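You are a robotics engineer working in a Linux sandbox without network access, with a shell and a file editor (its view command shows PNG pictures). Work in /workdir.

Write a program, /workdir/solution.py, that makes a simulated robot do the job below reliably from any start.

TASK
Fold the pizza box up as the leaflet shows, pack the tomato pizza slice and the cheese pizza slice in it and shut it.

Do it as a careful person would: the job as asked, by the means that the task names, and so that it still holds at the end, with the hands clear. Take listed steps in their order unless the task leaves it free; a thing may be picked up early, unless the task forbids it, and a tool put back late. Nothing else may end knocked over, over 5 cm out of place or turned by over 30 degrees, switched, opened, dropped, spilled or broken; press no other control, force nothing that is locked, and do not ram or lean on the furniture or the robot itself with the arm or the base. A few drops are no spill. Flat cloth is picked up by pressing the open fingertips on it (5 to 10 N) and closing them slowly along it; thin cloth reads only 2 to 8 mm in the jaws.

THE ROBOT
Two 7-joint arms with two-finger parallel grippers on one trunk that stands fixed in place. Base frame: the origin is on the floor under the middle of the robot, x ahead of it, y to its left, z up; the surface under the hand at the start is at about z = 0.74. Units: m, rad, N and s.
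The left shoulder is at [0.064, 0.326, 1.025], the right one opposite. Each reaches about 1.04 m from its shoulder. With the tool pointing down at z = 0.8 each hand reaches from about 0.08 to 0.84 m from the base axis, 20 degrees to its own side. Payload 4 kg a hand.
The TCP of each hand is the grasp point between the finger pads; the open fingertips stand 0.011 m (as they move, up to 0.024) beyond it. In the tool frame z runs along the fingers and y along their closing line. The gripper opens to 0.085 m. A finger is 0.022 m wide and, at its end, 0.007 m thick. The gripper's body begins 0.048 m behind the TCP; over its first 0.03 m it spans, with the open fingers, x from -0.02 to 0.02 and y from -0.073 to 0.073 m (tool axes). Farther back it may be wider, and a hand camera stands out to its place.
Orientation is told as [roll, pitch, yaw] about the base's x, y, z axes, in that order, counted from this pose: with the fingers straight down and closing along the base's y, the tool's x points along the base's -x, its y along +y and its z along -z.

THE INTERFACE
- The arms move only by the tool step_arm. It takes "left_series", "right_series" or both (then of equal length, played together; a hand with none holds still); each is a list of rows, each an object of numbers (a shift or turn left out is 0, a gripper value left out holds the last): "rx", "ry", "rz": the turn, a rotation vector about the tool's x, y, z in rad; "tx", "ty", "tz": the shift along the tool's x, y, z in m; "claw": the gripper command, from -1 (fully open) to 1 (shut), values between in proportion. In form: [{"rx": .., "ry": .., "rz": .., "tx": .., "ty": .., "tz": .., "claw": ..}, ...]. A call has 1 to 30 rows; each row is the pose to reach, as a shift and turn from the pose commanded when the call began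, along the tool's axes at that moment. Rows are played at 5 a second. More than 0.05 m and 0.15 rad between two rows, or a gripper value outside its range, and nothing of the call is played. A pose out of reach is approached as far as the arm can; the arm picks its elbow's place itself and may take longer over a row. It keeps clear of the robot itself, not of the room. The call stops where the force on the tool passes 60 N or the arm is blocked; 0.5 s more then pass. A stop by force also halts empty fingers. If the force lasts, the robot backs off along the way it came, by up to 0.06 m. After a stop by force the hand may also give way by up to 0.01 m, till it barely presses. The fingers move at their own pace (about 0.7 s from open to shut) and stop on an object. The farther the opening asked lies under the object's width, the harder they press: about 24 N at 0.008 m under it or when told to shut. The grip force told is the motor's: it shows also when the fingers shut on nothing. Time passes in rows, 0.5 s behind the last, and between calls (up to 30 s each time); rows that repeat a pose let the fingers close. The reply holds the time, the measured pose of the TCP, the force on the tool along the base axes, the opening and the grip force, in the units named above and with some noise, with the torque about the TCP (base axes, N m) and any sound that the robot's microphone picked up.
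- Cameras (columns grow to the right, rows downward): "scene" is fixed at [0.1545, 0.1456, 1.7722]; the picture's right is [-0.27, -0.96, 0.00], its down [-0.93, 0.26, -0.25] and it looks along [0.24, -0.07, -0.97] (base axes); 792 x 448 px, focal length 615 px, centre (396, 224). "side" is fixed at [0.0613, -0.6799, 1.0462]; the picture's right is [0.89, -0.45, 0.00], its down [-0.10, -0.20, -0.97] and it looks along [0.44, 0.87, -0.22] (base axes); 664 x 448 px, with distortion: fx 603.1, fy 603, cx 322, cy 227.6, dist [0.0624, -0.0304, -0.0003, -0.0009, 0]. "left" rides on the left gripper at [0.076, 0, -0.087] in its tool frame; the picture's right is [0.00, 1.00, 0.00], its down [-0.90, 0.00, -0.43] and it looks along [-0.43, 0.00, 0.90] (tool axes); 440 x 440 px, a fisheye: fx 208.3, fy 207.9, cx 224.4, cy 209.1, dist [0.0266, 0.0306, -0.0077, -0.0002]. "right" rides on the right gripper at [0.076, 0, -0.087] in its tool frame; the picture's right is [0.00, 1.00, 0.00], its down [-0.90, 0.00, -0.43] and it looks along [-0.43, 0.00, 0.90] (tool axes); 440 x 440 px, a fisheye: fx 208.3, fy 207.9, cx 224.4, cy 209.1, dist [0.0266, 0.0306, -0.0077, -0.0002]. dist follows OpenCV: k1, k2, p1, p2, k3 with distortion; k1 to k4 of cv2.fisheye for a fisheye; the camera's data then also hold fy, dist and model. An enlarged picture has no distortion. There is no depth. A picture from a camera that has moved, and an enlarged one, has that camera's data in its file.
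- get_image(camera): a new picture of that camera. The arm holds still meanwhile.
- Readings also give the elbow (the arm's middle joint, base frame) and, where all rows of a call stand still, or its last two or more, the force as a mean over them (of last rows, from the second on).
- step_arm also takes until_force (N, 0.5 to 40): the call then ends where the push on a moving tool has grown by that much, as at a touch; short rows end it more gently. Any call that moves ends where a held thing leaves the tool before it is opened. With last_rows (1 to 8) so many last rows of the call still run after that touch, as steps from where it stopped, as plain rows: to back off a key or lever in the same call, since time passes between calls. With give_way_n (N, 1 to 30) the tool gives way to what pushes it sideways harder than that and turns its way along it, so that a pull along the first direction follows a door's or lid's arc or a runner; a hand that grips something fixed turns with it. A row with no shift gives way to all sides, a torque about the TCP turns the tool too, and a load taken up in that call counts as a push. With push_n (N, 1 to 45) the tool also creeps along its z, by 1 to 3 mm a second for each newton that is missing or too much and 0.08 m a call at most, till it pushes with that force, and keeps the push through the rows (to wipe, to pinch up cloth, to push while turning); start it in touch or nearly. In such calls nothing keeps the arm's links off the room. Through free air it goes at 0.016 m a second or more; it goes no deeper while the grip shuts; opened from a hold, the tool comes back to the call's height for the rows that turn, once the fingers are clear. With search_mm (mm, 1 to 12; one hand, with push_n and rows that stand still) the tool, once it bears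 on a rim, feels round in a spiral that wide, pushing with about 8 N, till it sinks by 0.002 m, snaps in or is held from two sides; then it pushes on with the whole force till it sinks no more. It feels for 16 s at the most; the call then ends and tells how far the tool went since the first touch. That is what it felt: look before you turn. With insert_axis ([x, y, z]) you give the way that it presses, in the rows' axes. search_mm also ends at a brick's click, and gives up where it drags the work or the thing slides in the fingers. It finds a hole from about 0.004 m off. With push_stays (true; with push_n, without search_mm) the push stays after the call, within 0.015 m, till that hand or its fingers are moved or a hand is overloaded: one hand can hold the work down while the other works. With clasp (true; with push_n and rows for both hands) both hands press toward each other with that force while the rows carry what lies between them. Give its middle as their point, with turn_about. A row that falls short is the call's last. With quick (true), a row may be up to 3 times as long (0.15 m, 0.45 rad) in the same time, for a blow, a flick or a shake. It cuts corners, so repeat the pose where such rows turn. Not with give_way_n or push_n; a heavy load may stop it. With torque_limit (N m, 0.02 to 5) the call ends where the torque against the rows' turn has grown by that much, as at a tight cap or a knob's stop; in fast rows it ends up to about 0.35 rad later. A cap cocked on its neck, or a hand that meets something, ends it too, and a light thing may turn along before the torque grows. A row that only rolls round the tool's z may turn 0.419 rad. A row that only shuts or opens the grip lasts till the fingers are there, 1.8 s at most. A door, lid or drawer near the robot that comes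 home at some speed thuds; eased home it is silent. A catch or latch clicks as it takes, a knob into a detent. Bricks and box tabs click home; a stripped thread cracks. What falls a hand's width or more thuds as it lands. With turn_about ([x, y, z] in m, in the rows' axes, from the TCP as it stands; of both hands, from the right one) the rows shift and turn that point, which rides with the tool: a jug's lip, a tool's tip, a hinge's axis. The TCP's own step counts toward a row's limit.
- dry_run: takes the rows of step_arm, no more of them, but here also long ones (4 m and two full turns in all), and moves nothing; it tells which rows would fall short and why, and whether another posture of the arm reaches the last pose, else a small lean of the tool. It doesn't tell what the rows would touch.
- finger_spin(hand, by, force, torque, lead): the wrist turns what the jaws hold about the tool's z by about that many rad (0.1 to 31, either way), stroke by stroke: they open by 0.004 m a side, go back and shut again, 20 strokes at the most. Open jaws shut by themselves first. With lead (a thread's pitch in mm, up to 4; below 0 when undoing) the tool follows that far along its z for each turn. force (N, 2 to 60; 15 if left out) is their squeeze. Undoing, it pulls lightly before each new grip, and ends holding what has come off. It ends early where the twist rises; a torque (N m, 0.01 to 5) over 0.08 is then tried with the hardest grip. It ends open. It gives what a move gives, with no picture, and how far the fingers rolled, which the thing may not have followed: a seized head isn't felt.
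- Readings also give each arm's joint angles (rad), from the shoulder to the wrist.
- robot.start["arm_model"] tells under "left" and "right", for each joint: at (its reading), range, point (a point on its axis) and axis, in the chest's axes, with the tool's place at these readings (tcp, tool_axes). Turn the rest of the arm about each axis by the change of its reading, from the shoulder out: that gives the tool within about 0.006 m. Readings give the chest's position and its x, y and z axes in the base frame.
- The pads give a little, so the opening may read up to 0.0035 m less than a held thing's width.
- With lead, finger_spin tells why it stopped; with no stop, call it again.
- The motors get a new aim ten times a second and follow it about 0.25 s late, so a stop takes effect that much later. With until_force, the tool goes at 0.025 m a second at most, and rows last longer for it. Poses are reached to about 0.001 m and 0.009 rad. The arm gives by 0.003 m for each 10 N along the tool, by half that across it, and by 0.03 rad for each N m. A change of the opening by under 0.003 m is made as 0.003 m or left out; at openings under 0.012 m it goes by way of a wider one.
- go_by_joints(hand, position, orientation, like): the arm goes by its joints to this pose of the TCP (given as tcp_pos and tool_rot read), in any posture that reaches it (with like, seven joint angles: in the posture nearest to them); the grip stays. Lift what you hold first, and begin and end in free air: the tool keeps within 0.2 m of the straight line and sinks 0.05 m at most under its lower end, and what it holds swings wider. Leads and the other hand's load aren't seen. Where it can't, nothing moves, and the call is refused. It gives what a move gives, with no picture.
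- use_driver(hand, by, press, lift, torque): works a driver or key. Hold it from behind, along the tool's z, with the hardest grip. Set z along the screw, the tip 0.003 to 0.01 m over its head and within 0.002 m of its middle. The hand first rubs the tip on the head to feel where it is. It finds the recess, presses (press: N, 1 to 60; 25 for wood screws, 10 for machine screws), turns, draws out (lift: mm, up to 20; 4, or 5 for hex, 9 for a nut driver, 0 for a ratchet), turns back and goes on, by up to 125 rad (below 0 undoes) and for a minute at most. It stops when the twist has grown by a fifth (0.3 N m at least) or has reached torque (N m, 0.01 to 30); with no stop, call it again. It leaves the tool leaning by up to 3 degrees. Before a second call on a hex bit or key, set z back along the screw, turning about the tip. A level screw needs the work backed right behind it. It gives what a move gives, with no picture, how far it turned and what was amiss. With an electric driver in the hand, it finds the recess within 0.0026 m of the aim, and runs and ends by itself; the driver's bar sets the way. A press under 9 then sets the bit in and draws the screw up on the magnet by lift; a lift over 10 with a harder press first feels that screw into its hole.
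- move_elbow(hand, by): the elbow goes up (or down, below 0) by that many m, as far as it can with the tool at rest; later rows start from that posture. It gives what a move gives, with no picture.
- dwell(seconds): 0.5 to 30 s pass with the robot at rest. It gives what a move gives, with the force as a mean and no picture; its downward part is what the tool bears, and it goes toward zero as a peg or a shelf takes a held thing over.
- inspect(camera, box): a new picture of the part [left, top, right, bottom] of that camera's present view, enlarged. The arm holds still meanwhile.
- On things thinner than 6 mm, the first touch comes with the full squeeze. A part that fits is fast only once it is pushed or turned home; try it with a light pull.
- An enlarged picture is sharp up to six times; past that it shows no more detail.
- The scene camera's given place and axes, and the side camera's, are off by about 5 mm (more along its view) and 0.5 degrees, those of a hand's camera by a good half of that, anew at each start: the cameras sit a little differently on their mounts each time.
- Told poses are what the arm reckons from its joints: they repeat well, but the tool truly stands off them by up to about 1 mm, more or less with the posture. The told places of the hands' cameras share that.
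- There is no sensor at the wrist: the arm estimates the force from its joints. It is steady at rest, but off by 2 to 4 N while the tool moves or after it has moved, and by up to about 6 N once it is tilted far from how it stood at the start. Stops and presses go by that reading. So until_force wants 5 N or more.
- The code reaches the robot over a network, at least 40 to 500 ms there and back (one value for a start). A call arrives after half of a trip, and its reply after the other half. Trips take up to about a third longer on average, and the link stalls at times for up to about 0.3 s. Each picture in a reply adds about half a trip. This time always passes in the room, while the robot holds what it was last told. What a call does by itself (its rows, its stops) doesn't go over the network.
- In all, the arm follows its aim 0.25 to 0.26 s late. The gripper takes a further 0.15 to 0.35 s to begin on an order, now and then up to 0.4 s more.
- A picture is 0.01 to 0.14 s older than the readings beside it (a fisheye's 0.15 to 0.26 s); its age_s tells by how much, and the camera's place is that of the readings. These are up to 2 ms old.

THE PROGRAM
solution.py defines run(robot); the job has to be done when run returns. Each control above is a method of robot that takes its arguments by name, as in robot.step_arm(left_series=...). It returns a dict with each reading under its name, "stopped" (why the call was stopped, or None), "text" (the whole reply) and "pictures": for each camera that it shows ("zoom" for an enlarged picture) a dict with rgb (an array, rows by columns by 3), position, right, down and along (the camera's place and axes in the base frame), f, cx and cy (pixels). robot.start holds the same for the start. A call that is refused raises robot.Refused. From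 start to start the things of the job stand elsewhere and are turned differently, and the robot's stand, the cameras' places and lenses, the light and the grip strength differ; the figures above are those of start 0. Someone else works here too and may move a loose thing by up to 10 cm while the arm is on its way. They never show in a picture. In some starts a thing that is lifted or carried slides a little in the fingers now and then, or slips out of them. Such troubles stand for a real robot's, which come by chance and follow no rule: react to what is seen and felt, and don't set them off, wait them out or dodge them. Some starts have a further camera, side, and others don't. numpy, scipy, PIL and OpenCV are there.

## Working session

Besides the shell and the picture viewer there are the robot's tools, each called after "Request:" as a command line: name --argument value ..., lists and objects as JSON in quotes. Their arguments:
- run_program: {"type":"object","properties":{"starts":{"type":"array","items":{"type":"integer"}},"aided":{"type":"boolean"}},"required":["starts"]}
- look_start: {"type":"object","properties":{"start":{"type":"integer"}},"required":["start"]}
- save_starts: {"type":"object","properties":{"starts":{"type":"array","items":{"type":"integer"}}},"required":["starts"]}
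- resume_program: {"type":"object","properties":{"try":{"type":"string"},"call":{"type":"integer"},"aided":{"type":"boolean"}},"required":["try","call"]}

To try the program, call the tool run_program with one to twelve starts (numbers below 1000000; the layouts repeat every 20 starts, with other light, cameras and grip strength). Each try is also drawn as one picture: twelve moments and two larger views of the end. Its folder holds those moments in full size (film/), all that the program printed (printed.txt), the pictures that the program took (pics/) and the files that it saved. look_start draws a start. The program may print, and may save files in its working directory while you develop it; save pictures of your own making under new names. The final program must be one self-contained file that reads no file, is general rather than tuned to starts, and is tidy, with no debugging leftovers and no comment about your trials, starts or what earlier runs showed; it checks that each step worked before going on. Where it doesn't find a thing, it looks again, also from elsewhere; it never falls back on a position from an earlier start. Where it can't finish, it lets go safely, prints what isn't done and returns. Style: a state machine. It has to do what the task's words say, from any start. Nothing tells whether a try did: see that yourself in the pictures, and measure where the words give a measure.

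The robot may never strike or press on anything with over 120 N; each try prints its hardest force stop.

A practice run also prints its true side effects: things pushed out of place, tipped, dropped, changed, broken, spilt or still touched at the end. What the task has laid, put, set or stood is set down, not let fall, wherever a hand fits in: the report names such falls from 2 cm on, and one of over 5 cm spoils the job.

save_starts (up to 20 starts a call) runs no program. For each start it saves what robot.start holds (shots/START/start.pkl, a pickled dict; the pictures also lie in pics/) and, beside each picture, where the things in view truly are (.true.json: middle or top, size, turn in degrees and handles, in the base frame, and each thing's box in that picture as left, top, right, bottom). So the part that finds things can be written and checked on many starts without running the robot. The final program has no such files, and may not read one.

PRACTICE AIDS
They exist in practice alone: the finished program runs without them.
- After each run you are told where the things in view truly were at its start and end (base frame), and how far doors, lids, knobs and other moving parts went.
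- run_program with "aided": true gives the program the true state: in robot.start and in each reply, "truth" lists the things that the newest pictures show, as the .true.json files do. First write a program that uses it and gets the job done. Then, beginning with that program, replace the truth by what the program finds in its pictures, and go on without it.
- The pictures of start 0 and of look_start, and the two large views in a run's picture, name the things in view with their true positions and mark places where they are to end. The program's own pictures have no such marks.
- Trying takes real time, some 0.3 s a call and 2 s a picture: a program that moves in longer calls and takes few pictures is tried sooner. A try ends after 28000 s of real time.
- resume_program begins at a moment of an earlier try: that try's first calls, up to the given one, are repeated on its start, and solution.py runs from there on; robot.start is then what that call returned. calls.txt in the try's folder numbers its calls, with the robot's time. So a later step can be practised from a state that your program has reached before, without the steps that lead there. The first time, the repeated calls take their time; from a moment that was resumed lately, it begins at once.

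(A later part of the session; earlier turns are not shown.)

Request:
run_program --starts '[2,3,5,8]' --aided true

```text
start 2: the program ran to its end; ended at 903 s after 409 calls; force stops 0; side effects: none; picture: runs/042_start2/film.png
truly, at the start (base frame, m): pizza box middle [0.502, 0.111, 0.741], turned -19.0 degrees; tomato pizza slice middle [0.402, -0.206, 0.757], turned 8.0 degrees; pizza box inside top [0.503, 0.112, 0.743], turned -19.0 degrees; cheese pizza slice middle [0.489, -0.194, 0.757], turned 8.0 degrees; clear pane middle [0.523, -0.35, 0.794], turned 0.0 degrees; pizza box back wall middle [0.538, 0.215, 0.741], turned to -0.0 degrees (shut 90.0, open 0.0); pizza box left back ear middle [0.438, 0.249, 0.741], turned to 0.0 degrees (shut 90.0, open 0.0); pizza box left side middle [0.402, 0.145, 0.741], turned to 0.0 degrees (shut 90.0, open 0.0); pizza box lid middle [0.573, 0.315, 0.741], turned to -0.0 degrees (shut 90.0, open 0.0); pizza box left lid wing middle [0.483, 0.349, 0.741], turned to 0.0 degrees (shut 90.0, open 0.0); yellow sign middle [0.523, -0.41, 0.765], turned 0.0 degrees; pizza box right back ear middle [0.638, 0.181, 0.741], turned to 0.0 degrees (shut 90.0, open 0.0); pane holder middle [0.523, -0.38, 0.752], turned 0.0 degrees; pizza board middle [0.446, -0.2, 0.744], turned -82.0 degrees; pizza box right side middle [0.602, 0.076, 0.741], turned to 0.0 degrees (shut 90.0, open 0.0); pizza box right lid wing middle [0.664, 0.287, 0.741], turned to 0.0 degrees (shut 90.0, open 0.0)
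truly, at the end (base frame, m): pizza box middle [0.448, 0.093, 0.741], turned -3.0 degrees; tomato pizza slice middle [0.483, 0.094, 0.752], turned -4.0 degrees; pizza box inside top [0.448, 0.095, 0.743], turned -3.0 degrees; cheese pizza slice middle [0.412, 0.098, 0.752], turned -3.0 degrees; clear pane middle [0.523, -0.35, 0.794], turned 0.0 degrees; post cap middle [0.393, -0.495, 0.748], turned -90.0 degrees; chopstick case middle [0.433, 0.575, 0.749], turned -90.0 degrees; yellow sign middle [0.523, -0.41, 0.765], turned 0.0 degrees; pane holder middle [0.523, -0.38, 0.752], turned 0.0 degrees; post cap middle [0.393, -0.57, 0.748], turned -90.0 degrees; pizza board middle [0.446, -0.2, 0.744], turned -82.0 degrees; lunch box lid middle [0.573, 0.602, 0.757], turned -90.0 degrees; guard base middle [0.538, -0.595, 0.756], turned -90.0 degrees
truly, parts that move: pizza box back wall turns from 90 (shut) to 0 (open) degrees: -0 at the start, -1 to 90.5 on the way, 87.4 at the end; pizza box left back ear turns from 90 (shut) to 0 (open) degrees: 0 at the start, -35.4 to 146.8 on the way, 89.4 at the end; pizza box left side turns from 90 (shut) to 0 (open) degrees: 0 at the start, 0 to 148.4 on the way, 89.5 at the end; pizza box lid turns from 90 (shut) to 0 (open) degrees: -0 at the start, -1.3 to 92.8 on the way, 92.8 at the end; pizza box left lid wing turns from 90 (shut) to 0 (open) degrees: 0 at the start, 0 to 165.5 on the way, 99 at the end; pizza box right back ear turns from 90 (shut) to 0 (open) degrees: 0 at the start, -28.1 to 149.3 on the way, 89.4 at the end; pizza box right side turns from 90 (shut) to 0 (open) degrees: 0 at the start, 0 to 146.8 on the way, 89.4 at the end; pizza box right lid wing turns from 90 (shut) to 0 (open) degrees: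 0 at the start, 0 to 159.1 on the way, 95.1 at the end
=-1 flap=65 fS=90 fFE=90 fBE=88 fW=95 nS=90 nFE=90 nBE=86 nW=99 | off top=-25 in=-34 clicks 2
   loose [(array([ 402.5, -208.5]), 7, 0.89), (array([ 489.5, -193.5]), 7, 0.86)] [('t', [0.402, -0.206, 0.757], 8.0, 0), ('c', [0.489, -0.194, 0.757], 8.0, 0)]
   loose [(array([ 401.5, -206.5]), 7, 0.94), (array([ 488.5, -194.5]), 7, 0.86)] [('t', [0.402, -0.206, 0.757], 8.0, 0), ('c', [0.489, -0.194, 0.757], 8.0, 0)]
   loose [(array([ 402., -206.]), 7, 0.93), (array([ 489., -194.]), 7, 0.71)] [('t', [0.402, -0.206, 0.757], 8.0, 0), ('c', [0.489, -0.194, 0.757], 8.0, 0)]
   STOP PACK stopped in row 3 (right hand): the held thing left the tool; the commanded pose is now the measured one
   STOP PACK stopped in row 3 (right hand): the held thing left the tool; the commanded pose is now the measured one
   grasp 47.6 1.8
   glance 0.79 [-0.3 -0.9 -0. ] true-est [-0.2  0.8  0.7]
[784s] PACK 0.69 at [449.   97.6  -3.6] err [ 0.  -0.4 -0.6] | true fw=89 top=91 in=88 bw=30 lid=-1 flap=65 fS=90 fFE=90 fBE=88 fW=95 nS=90 nFE=90 nBE=86 nW=99 | off top=-25 in=-34 clicks 2
   packed [(array([34.3,  3.6]), -2, 0.49)] [('t', array([33.9,  2.5, 12. ]), -4.0, 0), ('c', array([  58. , -288.6,   17. ]), 8.0, 0)]
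   loose [(array([ 489.5, -193.5]), 7, 0.85)] [('t', [0.483, 0.098, 0.752], -4.0, 0), ('c', [0.489, -0.194, 0.757], 8.0, 0)]
   loose [(array([ 488.5, -194.5]), 7, 0.93)] [('t', [0.483, 0.098, 0.752], -4.0, 0), ('c', [0.489, -0.194, 0.757], 8.0, 0)]
   loose [(array([ 489., -194.]), 7, 0.93)] [('t', [0.483, 0.098, 0.752], -4.0, 0), ('c', [0.489, -0.194, 0.757], 8.0, 0)]
   STOP PACK stopped in row 5 (right hand): the held thing left the tool; the commanded pose is now the measured one
   grasp 44.0 3.3
   glance 0.80 [-0.2 -1.7 -0.1] true-est [-0.   0.4  0.6]
[829s] PACK 0.72 at [448.3  97.4  -3.7] err [ 0.3 -0.6  0.3] | true fw=89 top=91 in=88 bw=30 lid=-1 flap=65 fS=90 fFE=90 fBE=88 fW=95 nS=90 nFE=90 nBE=86 nW=99 | off top=-24 in=-34 clicks 2
   packed [(array([-37.8,   3.6]), -5, 0.73), (array([34.3,  3.7]), -5, 0.54)] [('t', array([34.6,  2.8, 12. ]), -4.0, 0), ('c', array([-36.5,   2.2,  12. ]), -3.0, 0)]
   glance 0.34 [-1.1  1.7  1.3] true-est [-0.3  0.6 -0.3]
   press right depth 5.0 F [-2.9 -4.4 18.8] give [0.2 1.3 9.1]
[886s] SHUT 0.93 at [448.6  92.4  -3.6] err [ 0.6 -0.6 -0.6] | true fw=89 top=91 in=88 bw=87 lid=93 flap=87 fS=92 fFE=90 fBE=89 fW=95 nS=92 nFE=90 nBE=89 nW=99 | off top=-24 in=-34 flap=3 fW=-5 nW=-9 clicks 2
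The box is folded, packed and shut.

start 3: the program ran to its end; ended at 927 s after 381 calls; force stops 0; side effects: none; picture: runs/042_start3/film.png
truly, at the start (base frame, m): pizza box middle [0.425, 0.212, 0.741], turned 29.0 degrees; tomato pizza slice middle [0.407, -0.085, 0.757], turned -176.0 degrees; pizza box inside top [0.424, 0.214, 0.743], turned 29.0 degrees; cheese pizza slice middle [0.32, -0.092, 0.757], turned -176.0 degrees; clear pane middle [0.473, -0.25, 0.794], turned 0.0 degrees; pane holder middle [0.473, -0.28, 0.752], turned 0.0 degrees; pizza board middle [0.363, -0.089, 0.744], turned 94.0 degrees; yellow sign middle [0.473, -0.31, 0.765], turned 0.0 degrees; pizza box right back ear middle [0.465, 0.359, 0.741], turned to 0.0 degrees (shut 90.0, open 0.0); pizza box inner wall middle [0.504, 0.067, 0.741], turned to 0.0 degrees (shut 90.0, open 0.0); pizza box right side middle [0.518, 0.263, 0.741], turned to 0.0 degrees (shut 90.0, open 0.0); pizza box right lid wing middle [0.404, 0.451, 0.741], turned to 0.0 degrees (shut 90.0, open 0.0); pizza box wall top middle [0.491, 0.091, 0.741], turned to 0.0 degrees (shut 90.0, open 0.0); pizza box back wall middle [0.372, 0.309, 0.741], turned to -0.0 degrees (shut 90.0, open 0.0); pizza box left front ear middle [0.386, 0.063, 0.741], turned to -0.0 degrees (shut 90.0, open 0.0); pizza box front wall middle [0.478, 0.115, 0.741], turned to -0.0 degrees (shut 90.0, open 0.0)
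truly, at the end (base frame, m): pizza box middle [0.412, 0.122, 0.741], turned 1.0 degrees; tomato pizza slice middle [0.447, 0.124, 0.752], turned -180.0 degrees; pizza box inside top [0.412, 0.123, 0.743], turned 1.0 degrees; cheese pizza slice middle [0.377, 0.123, 0.752], turned -180.0 degrees; post cap middle [0.343, -0.395, 0.748], turned -90.0 degrees; clear pane middle [0.473, -0.25, 0.794], turned 0.0 degrees; post cap middle [0.343, -0.47, 0.748], turned -90.0 degrees; yellow sign middle [0.473, -0.31, 0.765], turned 0.0 degrees; chopstick case middle [0.383, 0.675, 0.749], turned -90.0 degrees; guard base middle [0.488, -0.495, 0.756], turned -90.0 degrees; pane holder middle [0.473, -0.28, 0.752], turned 0.0 degrees; grooved post middle [0.448, -0.7, 0.834], turned -90.0 degrees; lunch box lid middle [0.523, 0.702, 0.757], turned -90.0 degrees; grooved post middle [0.538, -0.7, 0.834], turned -90.0 degrees; tasting dish middle [0.338, -0.665, 0.753], turned -90.0 degrees
truly, parts that move: pizza box right back ear turns from 90 (shut) to 0 (open) degrees: 0 at the start, -29.1 to 147.7 on the way, 89.8 at the end; pizza box inner wall turns from 90 (shut) to 0 (open) degrees: 0 at the start, 0 to 129.2 on the way, 92.5 at the end; pizza box right side turns from 90 (shut) to 0 (open) degrees: 0 at the start, 0 to 147 on the way, 89.2 at the end; pizza box right lid wing turns from 90 (shut) to 0 (open) degrees: 0 at the start, 0 to 163.4 on the way, 97.8 at the end; pizza box wall top turns from 90 (shut) to 0 (open) degrees: 0 at the start, 0 to 90.9 on the way, 86.6 at the end; pizza box back wall turns from 90 (shut) to 0 (open) degrees: -0 at the start, -1.5 to 90.5 on the way, 90.3 at the end; pizza box left front ear turns from 90 (shut) to 0 (open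) degrees: -0 at the start, -34.1 to 144.9 on the way, 89.6 at the end; pizza box front wall turns from 90 (shut) to 0 (open) degrees: -0 at the start, -0.1 to 90.6 on the way, 89.4 at the end
   glance 0.46 [-1.1 -0.3 -0.2] true-est [ 0.6 -0.  -0.3]
   press right depth 18.1 F [-4.7 -8.8 26. ] give [ 0.5 -0.1 20.3]
[756s] FLAP 0.77 at [410.9 127.5   0.3] err [-1.1  0.5  0.3] | true fw=89 top=87 in=92 bw=30 lid=-1 flap=63 fS=90 fFE=90 fBE=87 fW=98 nS=90 nFE=90 nBE=87 nW=100 | off top=-19 in=-37 clicks 2
   loose [(array([405.5, -85.5]), 4, 0.89), (array([318.5, -91.5]), 4, 0.87)] [('t', [0.407, -0.085, 0.757], -176.0, 0), ('c', [0.32, -0.092, 0.757], -176.0, 0)]
   loose [(array([406. , -83.5]), 4, 0.94), (array([319., -91.]), 4, 0.85)] [('t', [0.407, -0.085, 0.757], -176.0, 0), ('c', [0.32, -0.092, 0.757], -176.0, 0)]
   loose [(array([406.5, -84.5]), 4, 0.94), (array([318., -92.]), 4, 0.71)] [('t', [0.407, -0.085, 0.757], -176.0, 0), ('c', [0.32, -0.092, 0.757], -176.0, 0)]
   grasp 46.4 3.0
   glance 0.81 [ 0.1 -0.6  0. ] true-est [ 1.1 -0.5 -0.3]
[800s] PACK 0.76 at [410.9 127.8   0.3] err [-1.1  0.8  0.3] | true fw=89 top=87 in=92 bw=30 lid=-1 flap=63 fS=89 fFE=90 fBE=87 fW=98 nS=90 nFE=90 nBE=87 nW=100 | off top=-18 in=-37 clicks 2
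   packed [(array([34.5,  5.8]), 1, 0.49)] [('t', array([35.1,  1. , 12. ]), -180.0, 0), ('c', array([ -92.1, -219.3,   17. ]), -176.0, 0)]
   loose [(array([318.5, -91.5]), 4, 0.87)] [('t', [0.446, 0.129, 0.752], -180.0, 0), ('c', [0.32, -0.092, 0.757], -176.0, 0)]
   loose [(array([319., -91.]), 4, 0.95)] [('t', [0.446, 0.129, 0.752], -180.0, 0), ('c', [0.32, -0.092, 0.757], -176.0, 0)]
   loose [(array([318. , -90.5]), 4, 0.93)] [('t', [0.446, 0.129, 0.752], -180.0, 0), ('c', [0.32, -0.092, 0.757], -176.0, 0)]
   grasp 46.4 2.3
   glance 0.81 [-0.3 -0.7 -0.1] true-est [ 1.1 -0.8 -0.3]
[844s] PACK 0.78 at [410.9 127.5   0.4] err [-1.1  0.5  0.4] | true fw=89 top=87 in=92 bw=30 lid=-1 flap=63 fS=89 fFE=90 fBE=87 fW=98 nS=90 nFE=90 nBE=87 nW=100 | off top=-18 in=-37 clicks 2
   packed [(array([-34.5,   4.7]), 1, 0.71), (array([34.5,  4.3]), 1, 0.56)] [('t', array([35.1,  1.3, 12. ]), -180.0, 0), ('c', array([-33.9,   0.7,  12. ]), -180.0, 0)]
   glance 0.53 [-0.7  2.   0.2] true-est [ 1.1 -0.5 -0.4]
   press right depth 5.0 F [-2.4 -3.  17.8] give [1.9 0.1 8.1]
   STOP SHUT stopped in row 3 (right hand): the held thing left the tool; the commanded pose is now the measured one
[908s] SHUT 0.97 at [411.6 121.9   0.5] err [-0.4 -0.1 -0.5] | true fw=89 top=87 in=92 bw=90 lid=90 flap=90 fS=90 fFE=90 fBE=90 fW=98 nS=90 nFE=90 nBE=90 nW=100 | off top=-17 in=-38 fW=-8 nW=-10 clicks 2
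The box is folded, packed and shut.

start 5: the program ran to its end; ended at 563 s after 250 calls; force stops 1, the hardest at 60 N; side effects: none; picture: runs/042_start5/film.png
truly, at the start (base frame, m): pizza box middle [0.351, 0.188, 0.741], turned 0.0 degrees; tomato pizza slice middle [0.609, -0.078, 0.757], turned -169.0 degrees; pizza box inside top [0.351, 0.19, 0.743], turned 0.0 degrees; cheese pizza slice middle [0.523, -0.095, 0.757], turned -169.0 degrees; pizza board middle [0.566, -0.087, 0.744], turned 101.0 degrees; clear pane middle [0.473, -0.25, 0.794], turned 0.0 degrees; pizza box right back ear middle [0.455, 0.299, 0.741], turned to 0.0 degrees (shut 90.0, open 0.0); pizza box right lid wing middle [0.445, 0.408, 0.741], turned to 0.0 degrees (shut 90.0, open 0.0); pane holder middle [0.473, -0.28, 0.752], turned 0.0 degrees; pizza box right front ear middle [0.457, 0.076, 0.741], turned to -0.0 degrees (shut 90.0, open 0.0); yellow sign middle [0.473, -0.31, 0.765], turned 0.0 degrees; leaflet middle [0.738, 0.29, 0.873], turned -95.0 degrees; pizza box inner wall middle [0.351, 0.023, 0.741], turned to 0.0 degrees (shut 90.0, open 0.0); pizza box lid middle [0.349, 0.404, 0.741], turned to -0.0 degrees (shut 90.0, open 0.0); pizza box back wall middle [0.35, 0.299, 0.741], turned to -0.0 degrees (shut 90.0, open 0.0); pizza box wall top middle [0.351, 0.05, 0.741], turned to 0.0 degrees (shut 90.0, open 0.0)
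truly, at the end (base frame, m): pizza box middle [0.402, 0.173, 0.741], turned -1.0 degrees; tomato pizza slice middle [0.609, -0.078, 0.757], turned -169.0 degrees; pizza box inside top [0.402, 0.175, 0.743], turned -1.0 degrees; cheese pizza slice middle [0.523, -0.095, 0.757], turned -169.0 degrees; pizza box inner wall middle [0.399, 0.058, 0.797], turned to 4.6 degrees (shut 90.0, open 0.0); pizza box wall top middle [0.399, 0.048, 0.772], turned to 73.2 degrees (shut 90.0, open 0.0); pizza box right back ear middle [0.46, 0.256, 0.767], turned to 87.8 degrees (shut 90.0, open 0.0); pizza box right front ear middle [0.453, 0.087, 0.767], turned to 87.5 degrees (shut 90.0, open 0.0); pizza box left back ear middle [0.348, 0.259, 0.768], turned to 86.1 degrees (shut 90.0, open 0.0); pizza box left front ear middle [0.346, 0.09, 0.768], turned to 87.6 degrees (shut 90.0, open 0.0); pizza box front wall middle [0.4, 0.067, 0.755], turned to 34.9 degrees (shut 90.0, open 0.0); pizza box back wall middle [0.405, 0.284, 0.742], turned to 0.1 degrees (shut 90.0, open 0.0); pizza box right side middle [0.485, 0.171, 0.766], turned to 87.6 degrees (shut 90.0, open 0.0); pizza box left side middle [0.319, 0.175, 0.766], turned to 85.3 degrees (shut 90.0, open 0.0); pizza box lid middle [0.407, 0.389, 0.742], turned to -0.1 degrees (shut 90.0, open 0.0); pizza box right lid wing middle [0.503, 0.39, 0.742], turned to 0.3 degrees (shut 90.0, open 0.0)
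truly, parts that move: pizza box right back ear turns from 90 (shut) to 0 (open) degrees: 0 at the start, -28.1 to 148.8 on the way, 87.8 at the end; pizza box right lid wing turns from 90 (shut) to 0 (open) degrees: 0 at the start, 0 to 0.4 on the way, 0.3 at the end; pizza box right front ear turns from 90 (shut) to 0 (open) degrees: -0 at the start, -28.2 to 147.3 on the way, 87.5 at the end; pizza box inner wall turns from 90 (shut) to 0 (open) degrees: 0 at the start, -24.8 to 74.6 on the way, 4.6 at the end; pizza box lid turns from 90 (shut) to 0 (open) degrees: -0 at the start, -0.5 to 1.8 on the way, -0.1 at the end; pizza box back wall turns from 90 (shut) to 0 (open) degrees: -0 at the start, -0.1 to 1.8 on the way, 0.1 at the end; pizza box wall top turns from 90 (shut) to 0 (open) degrees: 0 at the start, 0 to 138 on the way, 73.2 at the end; pizza box right side turns from 90 (shut) to 0 (open) degrees: 0 at the start, 0 to 146.8 on the way, 87.6 at the end
1 0.3 9.6]
   STOP FRONT_EARS stopped in row 3 (left hand): the held thing left the tool; the commanded pose is now the measured one
[313s] FRONT_EARS 0.99 at [422.3 187.3  -1.1] err [ 0.3 -0.7 -0.1] | true fS=88 fFE=88 fBE=-13 nS=88 nFE=88 nBE=-14 nW=1 | off  clicks 0
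   ears [np.int64(86), np.int64(-16), np.int64(86), np.int64(-16)]
   glance 0.45 [-0.4  0.   0. ] true-est [-0.3  0.7  0.1]
   press right depth 14.7 F [-2.1 -9.4 21.2] give [ 0.9 -0.  13.3]
   STOP BACK_EARS stopped in row 3 (right hand): the held thing left the tool; the commanded pose is now the measured one
[387s] BACK_EARS 0.98 at [421.7 188.9  -0.5] err [ 0.7 -1.1 -0.5] | true fS=88 fFE=87 fBE=88 nS=88 nFE=88 nBE=87 | off  clicks 0
   ears [np.int64(88), np.int64(86), np.int64(86), np.int64(86)]
   glance 0.87 [-0.1 -0.2  0.2] true-est [-0.7  1.1  0.5]
   press left depth 14.0 F [-6.9  4.  32.2] give [ 0.4 -0.2 13.1]
   STOP FRONT stopped in row 3 (right hand): the held thing left the tool; the commanded pose is now the measured one
[476s] FRONT 0.97 at [400.  152.8   0.3] err [-0.  -1.2  0.3] | true fw=50 top=55 in=43 fS=87 fFE=88 fBE=88 nS=88 nFE=88 nBE=86 | off in=-4 clicks 0
   glance 0.83 [-0.  -0.8  0.2] true-est [ 0.   1.2 -0.3]
   press left depth 12.1 F [-2.9  7.9 33.8] give [-0.3 -0.7 11.1]
   STOP FRONT stopped in row 2 (right hand): the force on the tool passed its limit at 60 N (the readings are from after the stop); the commanded pose is now the me
Trouble while rolling the front wall over and locking it: stopped in row 2 (right hand): the force on the tool passed its limit at 60 N (the readings are from after the stop); the commanded pose is now the measured one
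[514s] FRONT 0.97 at [402.4 171.9  -1.4] err [ 0.4 -1.1 -0.4] | true fw=25 top=74 in=5 fS=88 fFE=87 fBE=88 nS=83 nFE=71 nBE=86 | off top=-23 in=24 clicks 0
   glance 0.82 [-0.5 -0.6  0.1] true-est [-0.4  1.1  0.4]
   press left depth 11.8 F [-5.   4.4 31.5] give [-0.5 -1.  11. ]
Trouble while rolling the front wall over and locking it: the edge of a panel did not come off the table
[559s] FRONT 0.98 at [402.4 171.7  -1.5] err [ 0.4 -1.3 -0.5] | true fw=35 top=73 in=5 fS=88 fFE=88 fBE=88 nS=85 nFE=88 nBE=86 | off top=-29 in=32 clicks 0
Giving up: rolling the front wall over and locking it did not work in 3 tries. Not done: rolling the front wall over and locking it; folding up the back wall; folding the lid's far wing; folding the lid's near wing; folding the lid's flap; packing the two slices; shutting the lid.

start 8: the program ran to its end; ended at 156 s after 86 calls; force stops 0; side effects: none; picture: runs/042_start8/film.png
truly, at the start (base frame, m): pizza box middle [0.469, 0.232, 0.741], turned 5.0 degrees; tomato pizza slice middle [0.363, -0.082, 0.757], turned -21.0 degrees; pizza box inside top [0.468, 0.233, 0.743], turned 5.0 degrees; cheese pizza slice middle [0.445, -0.113, 0.757], turned -21.0 degrees; pizza board middle [0.404, -0.098, 0.744], turned -111.0 degrees; clear pane middle [0.473, -0.25, 0.794], turned 0.0 degrees; pizza box back wall middle [0.459, 0.342, 0.741], turned to -0.0 degrees (shut 90.0, open 0.0); pizza box right back ear middle [0.564, 0.351, 0.741], turned to 0.0 degrees (shut 90.0, open 0.0); pizza box right side middle [0.574, 0.241, 0.741], turned to 0.0 degrees (shut 90.0, open 0.0); pizza box lid middle [0.45, 0.447, 0.741], turned to -0.0 degrees (shut 90.0, open 0.0); pizza box inner wall middle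 [0.483, 0.067, 0.741], turned to 0.0 degrees (shut 90.0, open 0.0); pizza box left back ear middle [0.354, 0.332, 0.741], turned to 0.0 degrees (shut 90.0, open 0.0); pizza box right lid wing middle [0.545, 0.459, 0.741], turned to 0.0 degrees (shut 90.0, open 0.0); pizza box wall top middle [0.481, 0.094, 0.741], turned to 0.0 degrees (shut 90.0, open 0.0); pizza box left side middle [0.363, 0.222, 0.741], turned to 0.0 degrees (shut 90.0, open 0.0); pane holder middle [0.473, -0.28, 0.752], turned 0.0 degrees
truly, at the end (base frame, m): pizza box middle [0.442, 0.213, 0.742], turned -4.0 degrees; tomato pizza slice middle [0.363, -0.082, 0.757], turned -21.0 degrees; pizza box inside top [0.443, 0.215, 0.743], turned -4.0 degrees; cheese pizza slice middle [0.445, -0.113, 0.757], turned -21.0 degrees; pizza box front wall middle [0.436, 0.103, 0.742], turned to 0.1 degrees (shut 90.0, open 0.0); pizza box back wall middle [0.449, 0.324, 0.742], turned to -0.0 degrees (shut 90.0, open 0.0); pizza box wall top middle [0.434, 0.075, 0.742], turned to -0.0 degrees (shut 90.0, open 0.0); pizza box inner wall middle [0.432, 0.049, 0.742], turned to -0.0 degrees (shut 90.0, open 0.0); pizza box left front ear middle [0.33, 0.108, 0.742], turned to 0.0 degrees (shut 90.0, open 0.0); pizza box right front ear middle [0.541, 0.095, 0.742], turned to 0.0 degrees (shut 90.0, open 0.0); pizza box left back ear middle [0.344, 0.33, 0.742], turned to 0.2 degrees (shut 90.0, open 0.0); pizza box right back ear middle [0.555, 0.317, 0.742], turned to 0.1 degrees (shut 90.0, open 0.0); pizza box lid middle [0.456, 0.429, 0.741], turned to 0.0 degrees (shut 90.0, open 0.0); pizza box left side middle [0.337, 0.22, 0.742], turned to 0.2 degrees (shut 90.0, open 0.0); pizza box right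 side middle [0.548, 0.207, 0.742], turned to 0.2 degrees (shut 90.0, open 0.0); pizza box left lid wing middle [0.361, 0.438, 0.742], turned to 0.6 degrees (shut 90.0, open 0.0)
truly, parts that move: pizza box back wall turns from 90 (shut) to 0 (open) degrees: -0 at the start, -0.1 to -0 on the way, -0 at the end; pizza box right back ear turns from 90 (shut) to 0 (open) degrees: 0 at the start, 0 to 0.1 on the way, 0.1 at the end; pizza box right side turns from 90 (shut) to 0 (open) degrees: 0 at the start, 0 to 0.2 on the way, 0.2 at the end; pizza box lid turns from 90 (shut) to 0 (open) degrees: -0 at the start, -0 to 0.1 on the way, 0 at the end; pizza box inner wall turns from 90 (shut) to 0 (open) degrees: 0 at the start, 0 to 0 on the way, -0 at the end; pizza box left back ear turns from 90 (shut) to 0 (open) degrees: 0 at the start, 0 to 0.2 on the way, 0.2 at the end; pizza box right lid wing turns from 90 (shut) to 0 (open) degrees: 0 at the start, 0 to 0.7 on the way, 0.7 at the end; pizza box wall top turns from 90 (shut) to 0 (open) degrees: 0 at the start, 0 to 0 on the way, -0 at the end
[44s] FIND 0.98 at [468.5 231.3   5. ] err [-0.5 -0.7  0. ] | true  | off  clicks 0
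   mounts [ 3.6 -4.4  9.3 -0.1  0.3 -0.4 -0.3 -0.7 -0.1] [ 1.   2.2  4.5 -0.  -0.1  0.   0.4  0.7 -0. ] [ 1.1  3.2 -6.8 -0.3  0.2 -0.3 -0.1 -0.   0. ]
   glance 0.57 [-0.8  0.3 -0.1] true-est [ 0.5  0.7 -0. ]
   press left depth 5.2 F [-3.3 -1.1 11.3] give [-0.2  0.2  4.6]
   glance 0.57 [-0.9  0.3  0. ] true-est [ 0.5  0.7 -0. ]
   press right depth 7.4 F [-2.1 -2.8 11. ] give [-0.7 -0.2  7.5]
[79s] PLACE 0.97 at [441.2 213.9   1.6] err [-0.8 -0.1 -0.4] | true  | off  clicks 0
   best [485. 225. -14.] 54.674399809660635 now 82.84398268061678
   glance 0.57 [-0.3  0.6 -0.1] true-est [0.8 0.1 0.4]
   press left depth 4.9 F [-2.1 -0.6  9.7] give [-0.5  0.3  4.5]
   glance 0.57 [-0.8 -0.1  0. ] true-est [0.8 0.1 0.4]
   press right depth 5.9 F [-0.3 -0.6 11.4] give [0.1 0.1 5.8]
[116s] PLACE 0.99 at [487.3 230.   -9.7] err [-0.7 -0.   0.3] | true  | off  clicks 0
   best [430. 210.   0.] 0.31374401612496855 now 3.6078127334618637
   glance 0.57 [0.8 0.6 0. ] true-est [ 0.7  0.  -0.3]
   press left depth 6.2 F [-2.6  0.7 11.5] give [-0.2  0.1  5.7]
   glance 0.57 [-0.3  0.1  0. ] true-est [ 0.7  0.  -0.3]
   press right depth 7.7 F [-4.5 -4.2 12.2] give [0.  0.3 7.7]
[151s] PLACE 0.97 at [442.3 213.8  -3.6] err [0.3 0.8 0.4] | true fW=1 | off  clicks 0
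   best [485. 225. -14.] 54.592552021031615 now 80.69465048815108
Giving up: sliding the blank to where there is room did not work in 3 tries. Not done: sliding the blank to where there is room; folding up the far side wall; folding up the near side wall; folding in the front ears; folding in the back ears; rolling the front wall over and locking it; folding up the back wall; folding the lid's far wing; folding the lid's near wing; folding the lid's flap; packing the two slices; shutting the lid.
```

```bash
cd /workdir; cat runs/042_start5/printed.txt | cut -c1-220 | head -40; echo; grep -v "loose\|press " runs/042_start2/printed.txt | cut -c1-200 | head -60;  grep "glance\|^\[" runs/042_start3/printed.txt | cut -c1-130
```

```text
[56s] FIND 0.79 at [350.7 186.6   0.3] err [-0.3 -1.4  0.3] | true  | off  clicks 0
   mounts [-1.3  0.8 -2.1  0.   0.3 -0.4  0.4  0.4  0. ] [ 1.6 -0.3  1.5  0.   0.3 -0.3 -0.4 -0.3 -0. ] [ 0.4  1.  -2.4 -0.1  0.1  0.3  0.  -0.   0. ]
   glance 0.43 [ 0.2  0.  -0.1] true-est [ 0.3  1.4 -0.3]
   press left depth 5.9 F [-2.1  0.2 13.5] give [-0.  -0.1  5.2]
   glance 0.43 [-0.3 -0.3  0.1] true-est [ 0.3  1.4 -0.3]
   press right depth 5.5 F [-0.3 -4.  11.3] give [ 0.2 -0.4  4.8]
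[95s] PLACE 0.93 at [412.2 187.7  -1.8] err [ 0.2 -1.3  0.2] | true nW=1 | off  clicks 0
   best [425. 185.   0.] 0.08537132104206413 now 11.343697656850683
   glance 0.55 [0.1 0.  0.1] true-est [-0.2  1.3 -0.2]
   press left depth 5.7 F [-2.5  0.5 13.1] give [0.3 0.  4.9]
   glance 0.58 [-0.3  0.1  0. ] true-est [-0.2  1.3 -0.2]
   press right depth 8.0 F [-3.9 -3.8 11.8] give [-0.9 -0.2  7.2]
[135s] PLACE 0.93 at [419.8 186.5  -1. ] err [ 0.8 -1.5  0. ] | true nW=1 | off  clicks 0
   best [425. 185.   0.] 0.08537132104206413 now 0.4587787079615396
   glance 0.54 [-0.3 -0.3 -0. ] true-est [-0.8  1.5 -0. ]
   press right depth 20.0 F [-5.2 -8.8 31.6] give [ 0.3  0.2 19. ]
[188s] FAR_SIDE 0.95 at [418.9 188.9  -0.6] err [ 0.9 -1.1  0.4] | true fS=88 fFE=-13 fBE=-13 | off  clicks 0
   glance 0.67 [ 0.2 -0.6  0. ] true-est [-0.9  1.1 -0.4]
   press left depth 13.6 F [-6.4  2.4 29.2] give [ 0.6  0.8 12.7]
[240s] NEAR_SIDE 0.97 at [421.8 188.2  -0.6] err [ 0.8 -0.8  0.4] | true fS=87 fFE=-13 fBE=-13 nS=88 nFE=-14 nBE=-14 nW=1 | off  clicks 0
   glance 0.62 [-0.1 -1.  -0.1] true-est [-0.8  0.8 -0.4]
   press left depth 11.0 F [-1.6  2.  19.8] give [1.1 0.3 9.6]
   STOP FRONT_EARS stopped in row 3 (left hand): the held thing left the tool; the commanded pose is now the measured one
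[313s] FRONT_EARS 0.99 at [422.3 187.3  -1.1] err [ 0.3 -0.7 -0.1] | true fS=88 fFE=88 fBE=-13 nS=88 nFE=88 nBE=-14 nW=1 | off  clicks 0
   ears [np.int64(86), np.int64(-16), np.int64(86), np.int64(-16)]
   glance 0.45 [-0.4  0.   0. ] true-est [-0.3  0.7  0.1]
   press right depth 14.7 F [-2.1 -9.4 21.2] give [ 0.9 -0.  13.3]
   STOP BACK_EARS stopped in row 3 (right hand): the held thing left the tool; the commanded pose is now the measured one
[387s] BACK_EARS 0.98 at [421.7 188.9  -0.5] err [ 0.7 -1.1 -0.5] | true fS=88 fFE=87 fBE=88 nS=88 nFE=88 nBE=87 | off  clicks 0
   ears [np.int64(88), np.int64(86), np.int64(86), np.int64(86)]
   glance 0.87 [-0.1 -0.2  0.2] true-est [-0.7  1.1  0.5]
   press left depth 14.0 F [-6.9  4.  32.2] give [ 0.4 -0.2 13.1]
   STOP FRONT stopped in row 3 (right hand): the held thing left the tool; the commanded pose is now the measured one
[476s] FRONT 0.97 at [400.  152.8   0.3] err [-0.  -1.2  0.3] | true fw=50 top=55 in=43 fS=87 fFE=88 fBE=88 nS=88 nFE=88 nBE=86 | off in=-4 clicks 0
   glance 0.83 [-0.  -0.8  0.2] true-est [ 0.   1.2 -0.3]
   press left depth 12.1 F [-2.9  7.9 33.8] give [-0.3 -0.7 11.1]
   STOP FRONT stopped in row 2 (right hand): the force on the tool passed its limit at 60 N (the readings are from after the stop); the commanded pose is now the me
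Trouble while rolling the front wall over and locking it: stopped in row 2 (right hand): the force on the tool passed its limit at 60 N (the readings are from after the stop); the commanded pose is now the measured one
[514s] FRONT 0.97 at [402.4 171.9  -1.4] err [ 0.4 -1.1 -0.4] | true fw=25 top=74 in=5 fS=88 fFE=87 fBE=88 nS=83 nFE=71 nBE=86 | off top=-23 in=24 clicks 0
   glance 0.82 [-0.5 -0.6  0.1] true-est [-0.4  1.1  0.4]

[48s] FIND 0.93 at [502.5 109.  -18.9] err [ 0.5 -2.   0.1] | true  | off  clicks 0
   mounts [ 4.   1.3  1.9 -0.1  0.2 -0.1  1.6  0.7  0. ] [-1.   0.3  2.7  0.  -0.  -0.3 -1.6 -0.7 -0. ] [ 0.4  0.5 -3.  -0.   0.2  0.2 -0.  -0.   0. ]
   glance 0.56 [-0.1 -0.1 -0.1] true-est [-0.5  2.  -0.1]
   glance 0.56 [-0.6  0.6  0. ] true-est [-0.5  2.  -0.1]
[84s] PLACE 0.97 at [483.6 111.2 -10.2] err [ 0.6 -1.8 -0.2] | true  | off  clicks 0
   best [470. 110.   0.] 0.7468049363237723 now 1.5239884862459774
   glance 0.55 [-0.2  0.5 -0. ] true-est [-0.6  1.8  0.2]
Trouble while folding up the far side wall: the edge of a panel did not come off the table
[129s] FAR_SIDE 0.96 at [481.6 115.1 -10. ] err [-0.4 -1.9 -0. ] | true fS=26 | off  clicks 0
   glance 0.54 [-0.3  0.4  0. ] true-est [0.4 1.9 0. ]
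[171s] FAR_SIDE 0.97 at [481.9 116.   -9.8] err [-0.1 -2.   0.2] | true fS=87 fFE=-13 fBE=-13 | off  clicks 0
   glance 0.62 [-0. -0. -0.] true-est [ 0.1  2.  -0.2]
Trouble while folding up the near side wall: the edge of a panel did not come off the table
[215s] NEAR_SIDE 0.98 at [484.6 114.   -9.4] err [ 0.6 -2.  -0.4] | true fS=87 fFE=-13 fBE=-13 nS=6 | off  clicks 0
   glance 0.65 [ 0.  -0.5 -0.1] true-est [-0.6  2.   0.4]
[265s] NEAR_SIDE 0.95 at [488.2 112.4  -9.3] err [ 0.2 -1.6 -0.3] | true fS=87 fFE=-13 fBE=-13 nS=88 nFE=-17 nBE=-17 | off  clicks 0
   glance 0.68 [ 0.3 -0.6  0. ] true-est [-0.2  1.6  0.3]
   STOP FRONT_EARS stopped in row 3 (left hand): the held thing left the tool; the commanded pose is now the measured one
[338s] FRONT_EARS 0.97 at [487.6 111.4  -9.8] err [ 0.6 -1.6  0.2] | true fS=88 fFE=86 fBE=-13 nS=88 nFE=86 nBE=-17 | off  clicks 0
   ears [np.int64(86), np.int64(-16), np.int64(84), np.int64(-18)]
   glance 0.49 [-0.2  1.   0. ] true-est [-0.6  1.6 -0.2]
   STOP BACK_EARS stopped in row 3 (right hand): the held thing left the tool; the commanded pose is now the measured one
[416s] BACK_EARS 0.98 at [488.  113.6  -9.6] err [ 0.  -1.4  0.4] | true fS=88 fFE=86 fBE=89 nS=89 nFE=86 nBE=87 | off  clicks 0
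   ears [np.int64(86), np.int64(86), np.int64(86), np.int64(88)]
   glance 0.84 [ 0.  -0.3  0.1] true-est [-0.   1.4 -0.4]
   heard FRONT click, click
[502s] FRONT 0.98 at [489.5 113.4  -9.4] err [ 0.5 -0.6 -0.4] | true fw=89 top=93 in=86 fS=90 fFE=90 fBE=89 nS=90 nFE=90 nBE=87 | off top=-28 in=-31 clicks 2
   glance 0.85 [-1.5  0.2 -0.2] true-est [-0.5  0.6  0.4]
[554s] BACK 0.79 at [444.5  93.9  -4. ] err [ 0.5 -1.1 -0. ] | true fw=89 top=91 in=88 bw=34 lid=-1 fS=90 fFE=90 fBE=88 nS=90 nFE=90 nBE=87 | off top=-26 in=-33 clicks 2
   glance 0.59 [ 0.4 -0.2  0.3] true-est [-0.5  1.1  0. ]
[616s] FAR_WING 0.79 at [443.5  96.6  -4. ] err [ 0.5 -1.4 -0. ] | true fw=89 top=91 in=88 bw=31 lid=-1 fS=90 fFE=90 fBE=88 fW=95 nS=90 nFE=90 nBE=86 | off top=-26 in=-33 clicks 2
   glance 0.45 [0.1 1.2 0.1] true-est [-0.5  1.4  0. ]
[676s] NEAR_WING 0.74 at [448.1  96.   -3.7] err [ 0.1 -1.   0.3] | true fw=89 top=91 in=88 bw=31 lid=-1 fS=90 fFE=90 fBE=88 fW=95 nS=90 nFE=90 nBE=86 nW=99 | off top=-25 in=-33 clicks 2
   glance 0.42 [-0.9  0.4  0.1] true-est [-0.1  1.  -0.3]
[740s] FLAP 0.70 at [449.2  97.2  -3.7] err [ 0.2 -0.8 -0.7] | true fw=89 top=91 in=88 bw=30 lid=-1 flap=65 fS=90 fFE=90 fBE=88 fW=95 nS=90 nFE=90 nBE=86 nW=99 | off top=-25 in=-34 clicks 2
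   STOP PACK stopped in row 3 (right hand): the held thing left the tool; the commanded pose is now the measured one
   STOP PACK stopped in row 3 (right hand): the held thing left the tool; the commanded pose is now the measured one
   grasp 47.6 1.8
   glance 0.79 [-0.3 -0.9 -0. ] true-est [-0.2  0.8  0.7]
[784s] PACK 0.69 at [449.   97.6  -3.6] err [ 0.  -0.4 -0.6] | true fw=89 top=91 in=88 bw=30 lid=-1 flap=65 fS=90 fFE=90 fBE=88 fW=95 nS=90 nFE=90 nBE=86 nW=99 | off top=-25 in=-34 clicks 2
   packed [(array([34.3,  3.6]), -2, 0.49)] [('t', array([33.9,  2.5, 12. ]), -4.0, 0), ('c', array([  58. , -288.6,   17. ]), 8.0, 0)]
   STOP PACK stopped in row 5 (right hand): the held thing left the tool; the commanded pose is now the measured one
   grasp 44.0 3.3
   glance 0.80 [-0.2 -1.7 -0.1] true-est [-0.   0.4  0.6]
[829s] PACK 0.72 at [448.3  97.4  -3.7] err [ 0.3 -0.6  0.3] | true fw=89 top=91 in=88 bw=30 lid=-1 flap=65 fS=90 fFE=90 fBE=88 fW=95 nS=90 nFE=90 nBE=86 nW=99 | off top=-24 in=-34 clicks 2
   packed [(array([-37.8,   3.6]), -5, 0.73), (array([34.3,  3.7]), -5, 0.54)] [('t', array([34.6,  2.8, 12. ]), -4.0, 0), ('c', array([-36.5,   2.2,  12. ]), -3.0, 0)]
   glance 0.34 [-1.1  1.7  1.3] true-est [-0.3  0.6 -0.3]
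[886s] SHUT 0.93 at [448.6  92.4  -3.6] err [ 0.6 -0.6 -0.6] | true fw=89 top=91 in=88 bw=87 lid=93 flap=87 fS=92 fFE=90 fBE=89 fW=95 nS=92 nFE=90 nBE=89 nW=99 | off top=-24 in=-34 flap=3 fW=-5 nW=-9 
The box is folded, packed and shut.
[63s] FIND 0.82 at [424.9 211.6  28.5] err [-0.1 -0.4 -0.5] | true  | off  clicks 0
   glance 0.44 [-0.2  0.5 -0.1] true-est [0.1 0.4 0.5]
   glance 0.57 [ 0.3 -0.2  0. ] true-est [0.1 0.4 0.5]
[104s] PLACE 0.98 at [433.5 218.1  10.5] err [-0.5  0.1 -0.5] | true  | off  clicks 0
   glance 0.54 [ 0.2 -0.1 -0. ] true-est [ 0.5 -0.1  0.5]
   glance 0.59 [-0.1 -0.6  0. ] true-est [ 0.5 -0.1  0.5]
[145s] PLACE 0.98 at [433.4 215.    4.8] err [-0.6  0.  -0.2] | true  | off  clicks 0
   glance 0.55 [-0.1 -0.3  0. ] true-est [ 0.6 -0.   0.2]
[202s] FAR_SIDE 0.99 at [432.1 217.5   5.1] err [ 0.1 -0.5  0.1] | true fS=88 fFE=-14 fBE=-14 | off  clicks 0
   glance 0.63 [-0.2  0.  -0.1] true-est [-0.1  0.5 -0.1]
[255s] NEAR_SIDE 0.95 at [435.1 217.1   5.2] err [-0.9 -0.9  0.2] | true fS=88 fFE=-14 fBE=-14 nS=88 nFE=-16 nBE=-16 | off  clicks
   glance 0.73 [ 0.5 -0.5  0. ] true-est [ 0.9  0.9 -0.2]
[334s] FRONT_EARS 0.99 at [435.  216.5   4.8] err [-0.  -0.5 -0.2] | true fS=88 fFE=88 fBE=-13 nS=88 nFE=86 nBE=-16 | off  clicks 
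   glance 0.48 [-0.4  0.3 -0. ] true-est [0.  0.5 0.2]
[414s] BACK_EARS 0.99 at [434.3 218.2   5.2] err [-0.7 -0.8  0.2] | true fS=88 fFE=88 fBE=88 nS=87 nFE=86 nBE=88 | off  clicks 0
   glance 0.88 [-0.2 -0.1  0.1] true-est [ 0.7  0.8 -0.2]
[508s] FRONT 1.00 at [437.7 218.    5.3] err [-0.3  0.   0.3] | true fw=89 top=90 in=89 fS=89 fFE=90 fBE=88 nS=89 nFE=90 nBE=88 | 
   glance 0.86 [-1.4  0.8 -0.1] true-est [ 0.3 -0.  -0.3]
[563s] BACK 0.85 at [409.7 124.8   0.1] err [-0.3 -0.2  0.1] | true fw=89 top=87 in=92 bw=34 lid=-1 fS=90 fFE=90 fBE=87 nS=90 nFE=
   glance 0.59 [-0.4 -0.7 -0. ] true-est [ 0.3  0.2 -0.1]
[626s] FAR_WING 0.83 at [408.5 127.1   0.2] err [-0.5  0.1  0.2] | true fw=89 top=87 in=92 bw=30 lid=-1 fS=90 fFE=90 fBE=87 fW=98 
   glance 0.45 [ 0.4 -0.3  0.1] true-est [ 0.5 -0.1 -0.2]
[690s] NEAR_WING 0.79 at [410.4 127.    0.3] err [-0.6  0.   0.3] | true fw=89 top=87 in=92 bw=30 lid=-1 fS=90 fFE=90 fBE=87 fW=98
   glance 0.46 [-1.1 -0.3 -0.2] true-est [ 0.6 -0.  -0.3]
[756s] FLAP 0.77 at [410.9 127.5   0.3] err [-1.1  0.5  0.3] | true fw=89 top=87 in=92 bw=30 lid=-1 flap=63 fS=90 fFE=90 fBE=87 fW
   glance 0.81 [ 0.1 -0.6  0. ] true-est [ 1.1 -0.5 -0.3]
[800s] PACK 0.76 at [410.9 127.8   0.3] err [-1.1  0.8  0.3] | true fw=89 top=87 in=92 bw=30 lid=-1 flap=63 fS=89 fFE=90 fBE=87 fW
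   glance 0.81 [-0.3 -0.7 -0.1] true-est [ 1.1 -0.8 -0.3]
[844s] PACK 0.78 at [410.9 127.5   0.4] err [-1.1  0.5  0.4] | true fw=89 top=87 in=92 bw=30 lid=-1 flap=63 fS=89 fFE=90 fBE=87 fW
   glance 0.53 [-0.7  2.   0.2] true-est [ 1.1 -0.5 -0.4]
[908s] SHUT 0.97 at [411.6 121.9   0.5] err [-0.4 -0.1 -0.5] | true fw=89 top=87 in=92 bw=90 lid=90 flap=90 fS=90 fFE=90 fBE=90 fW
```

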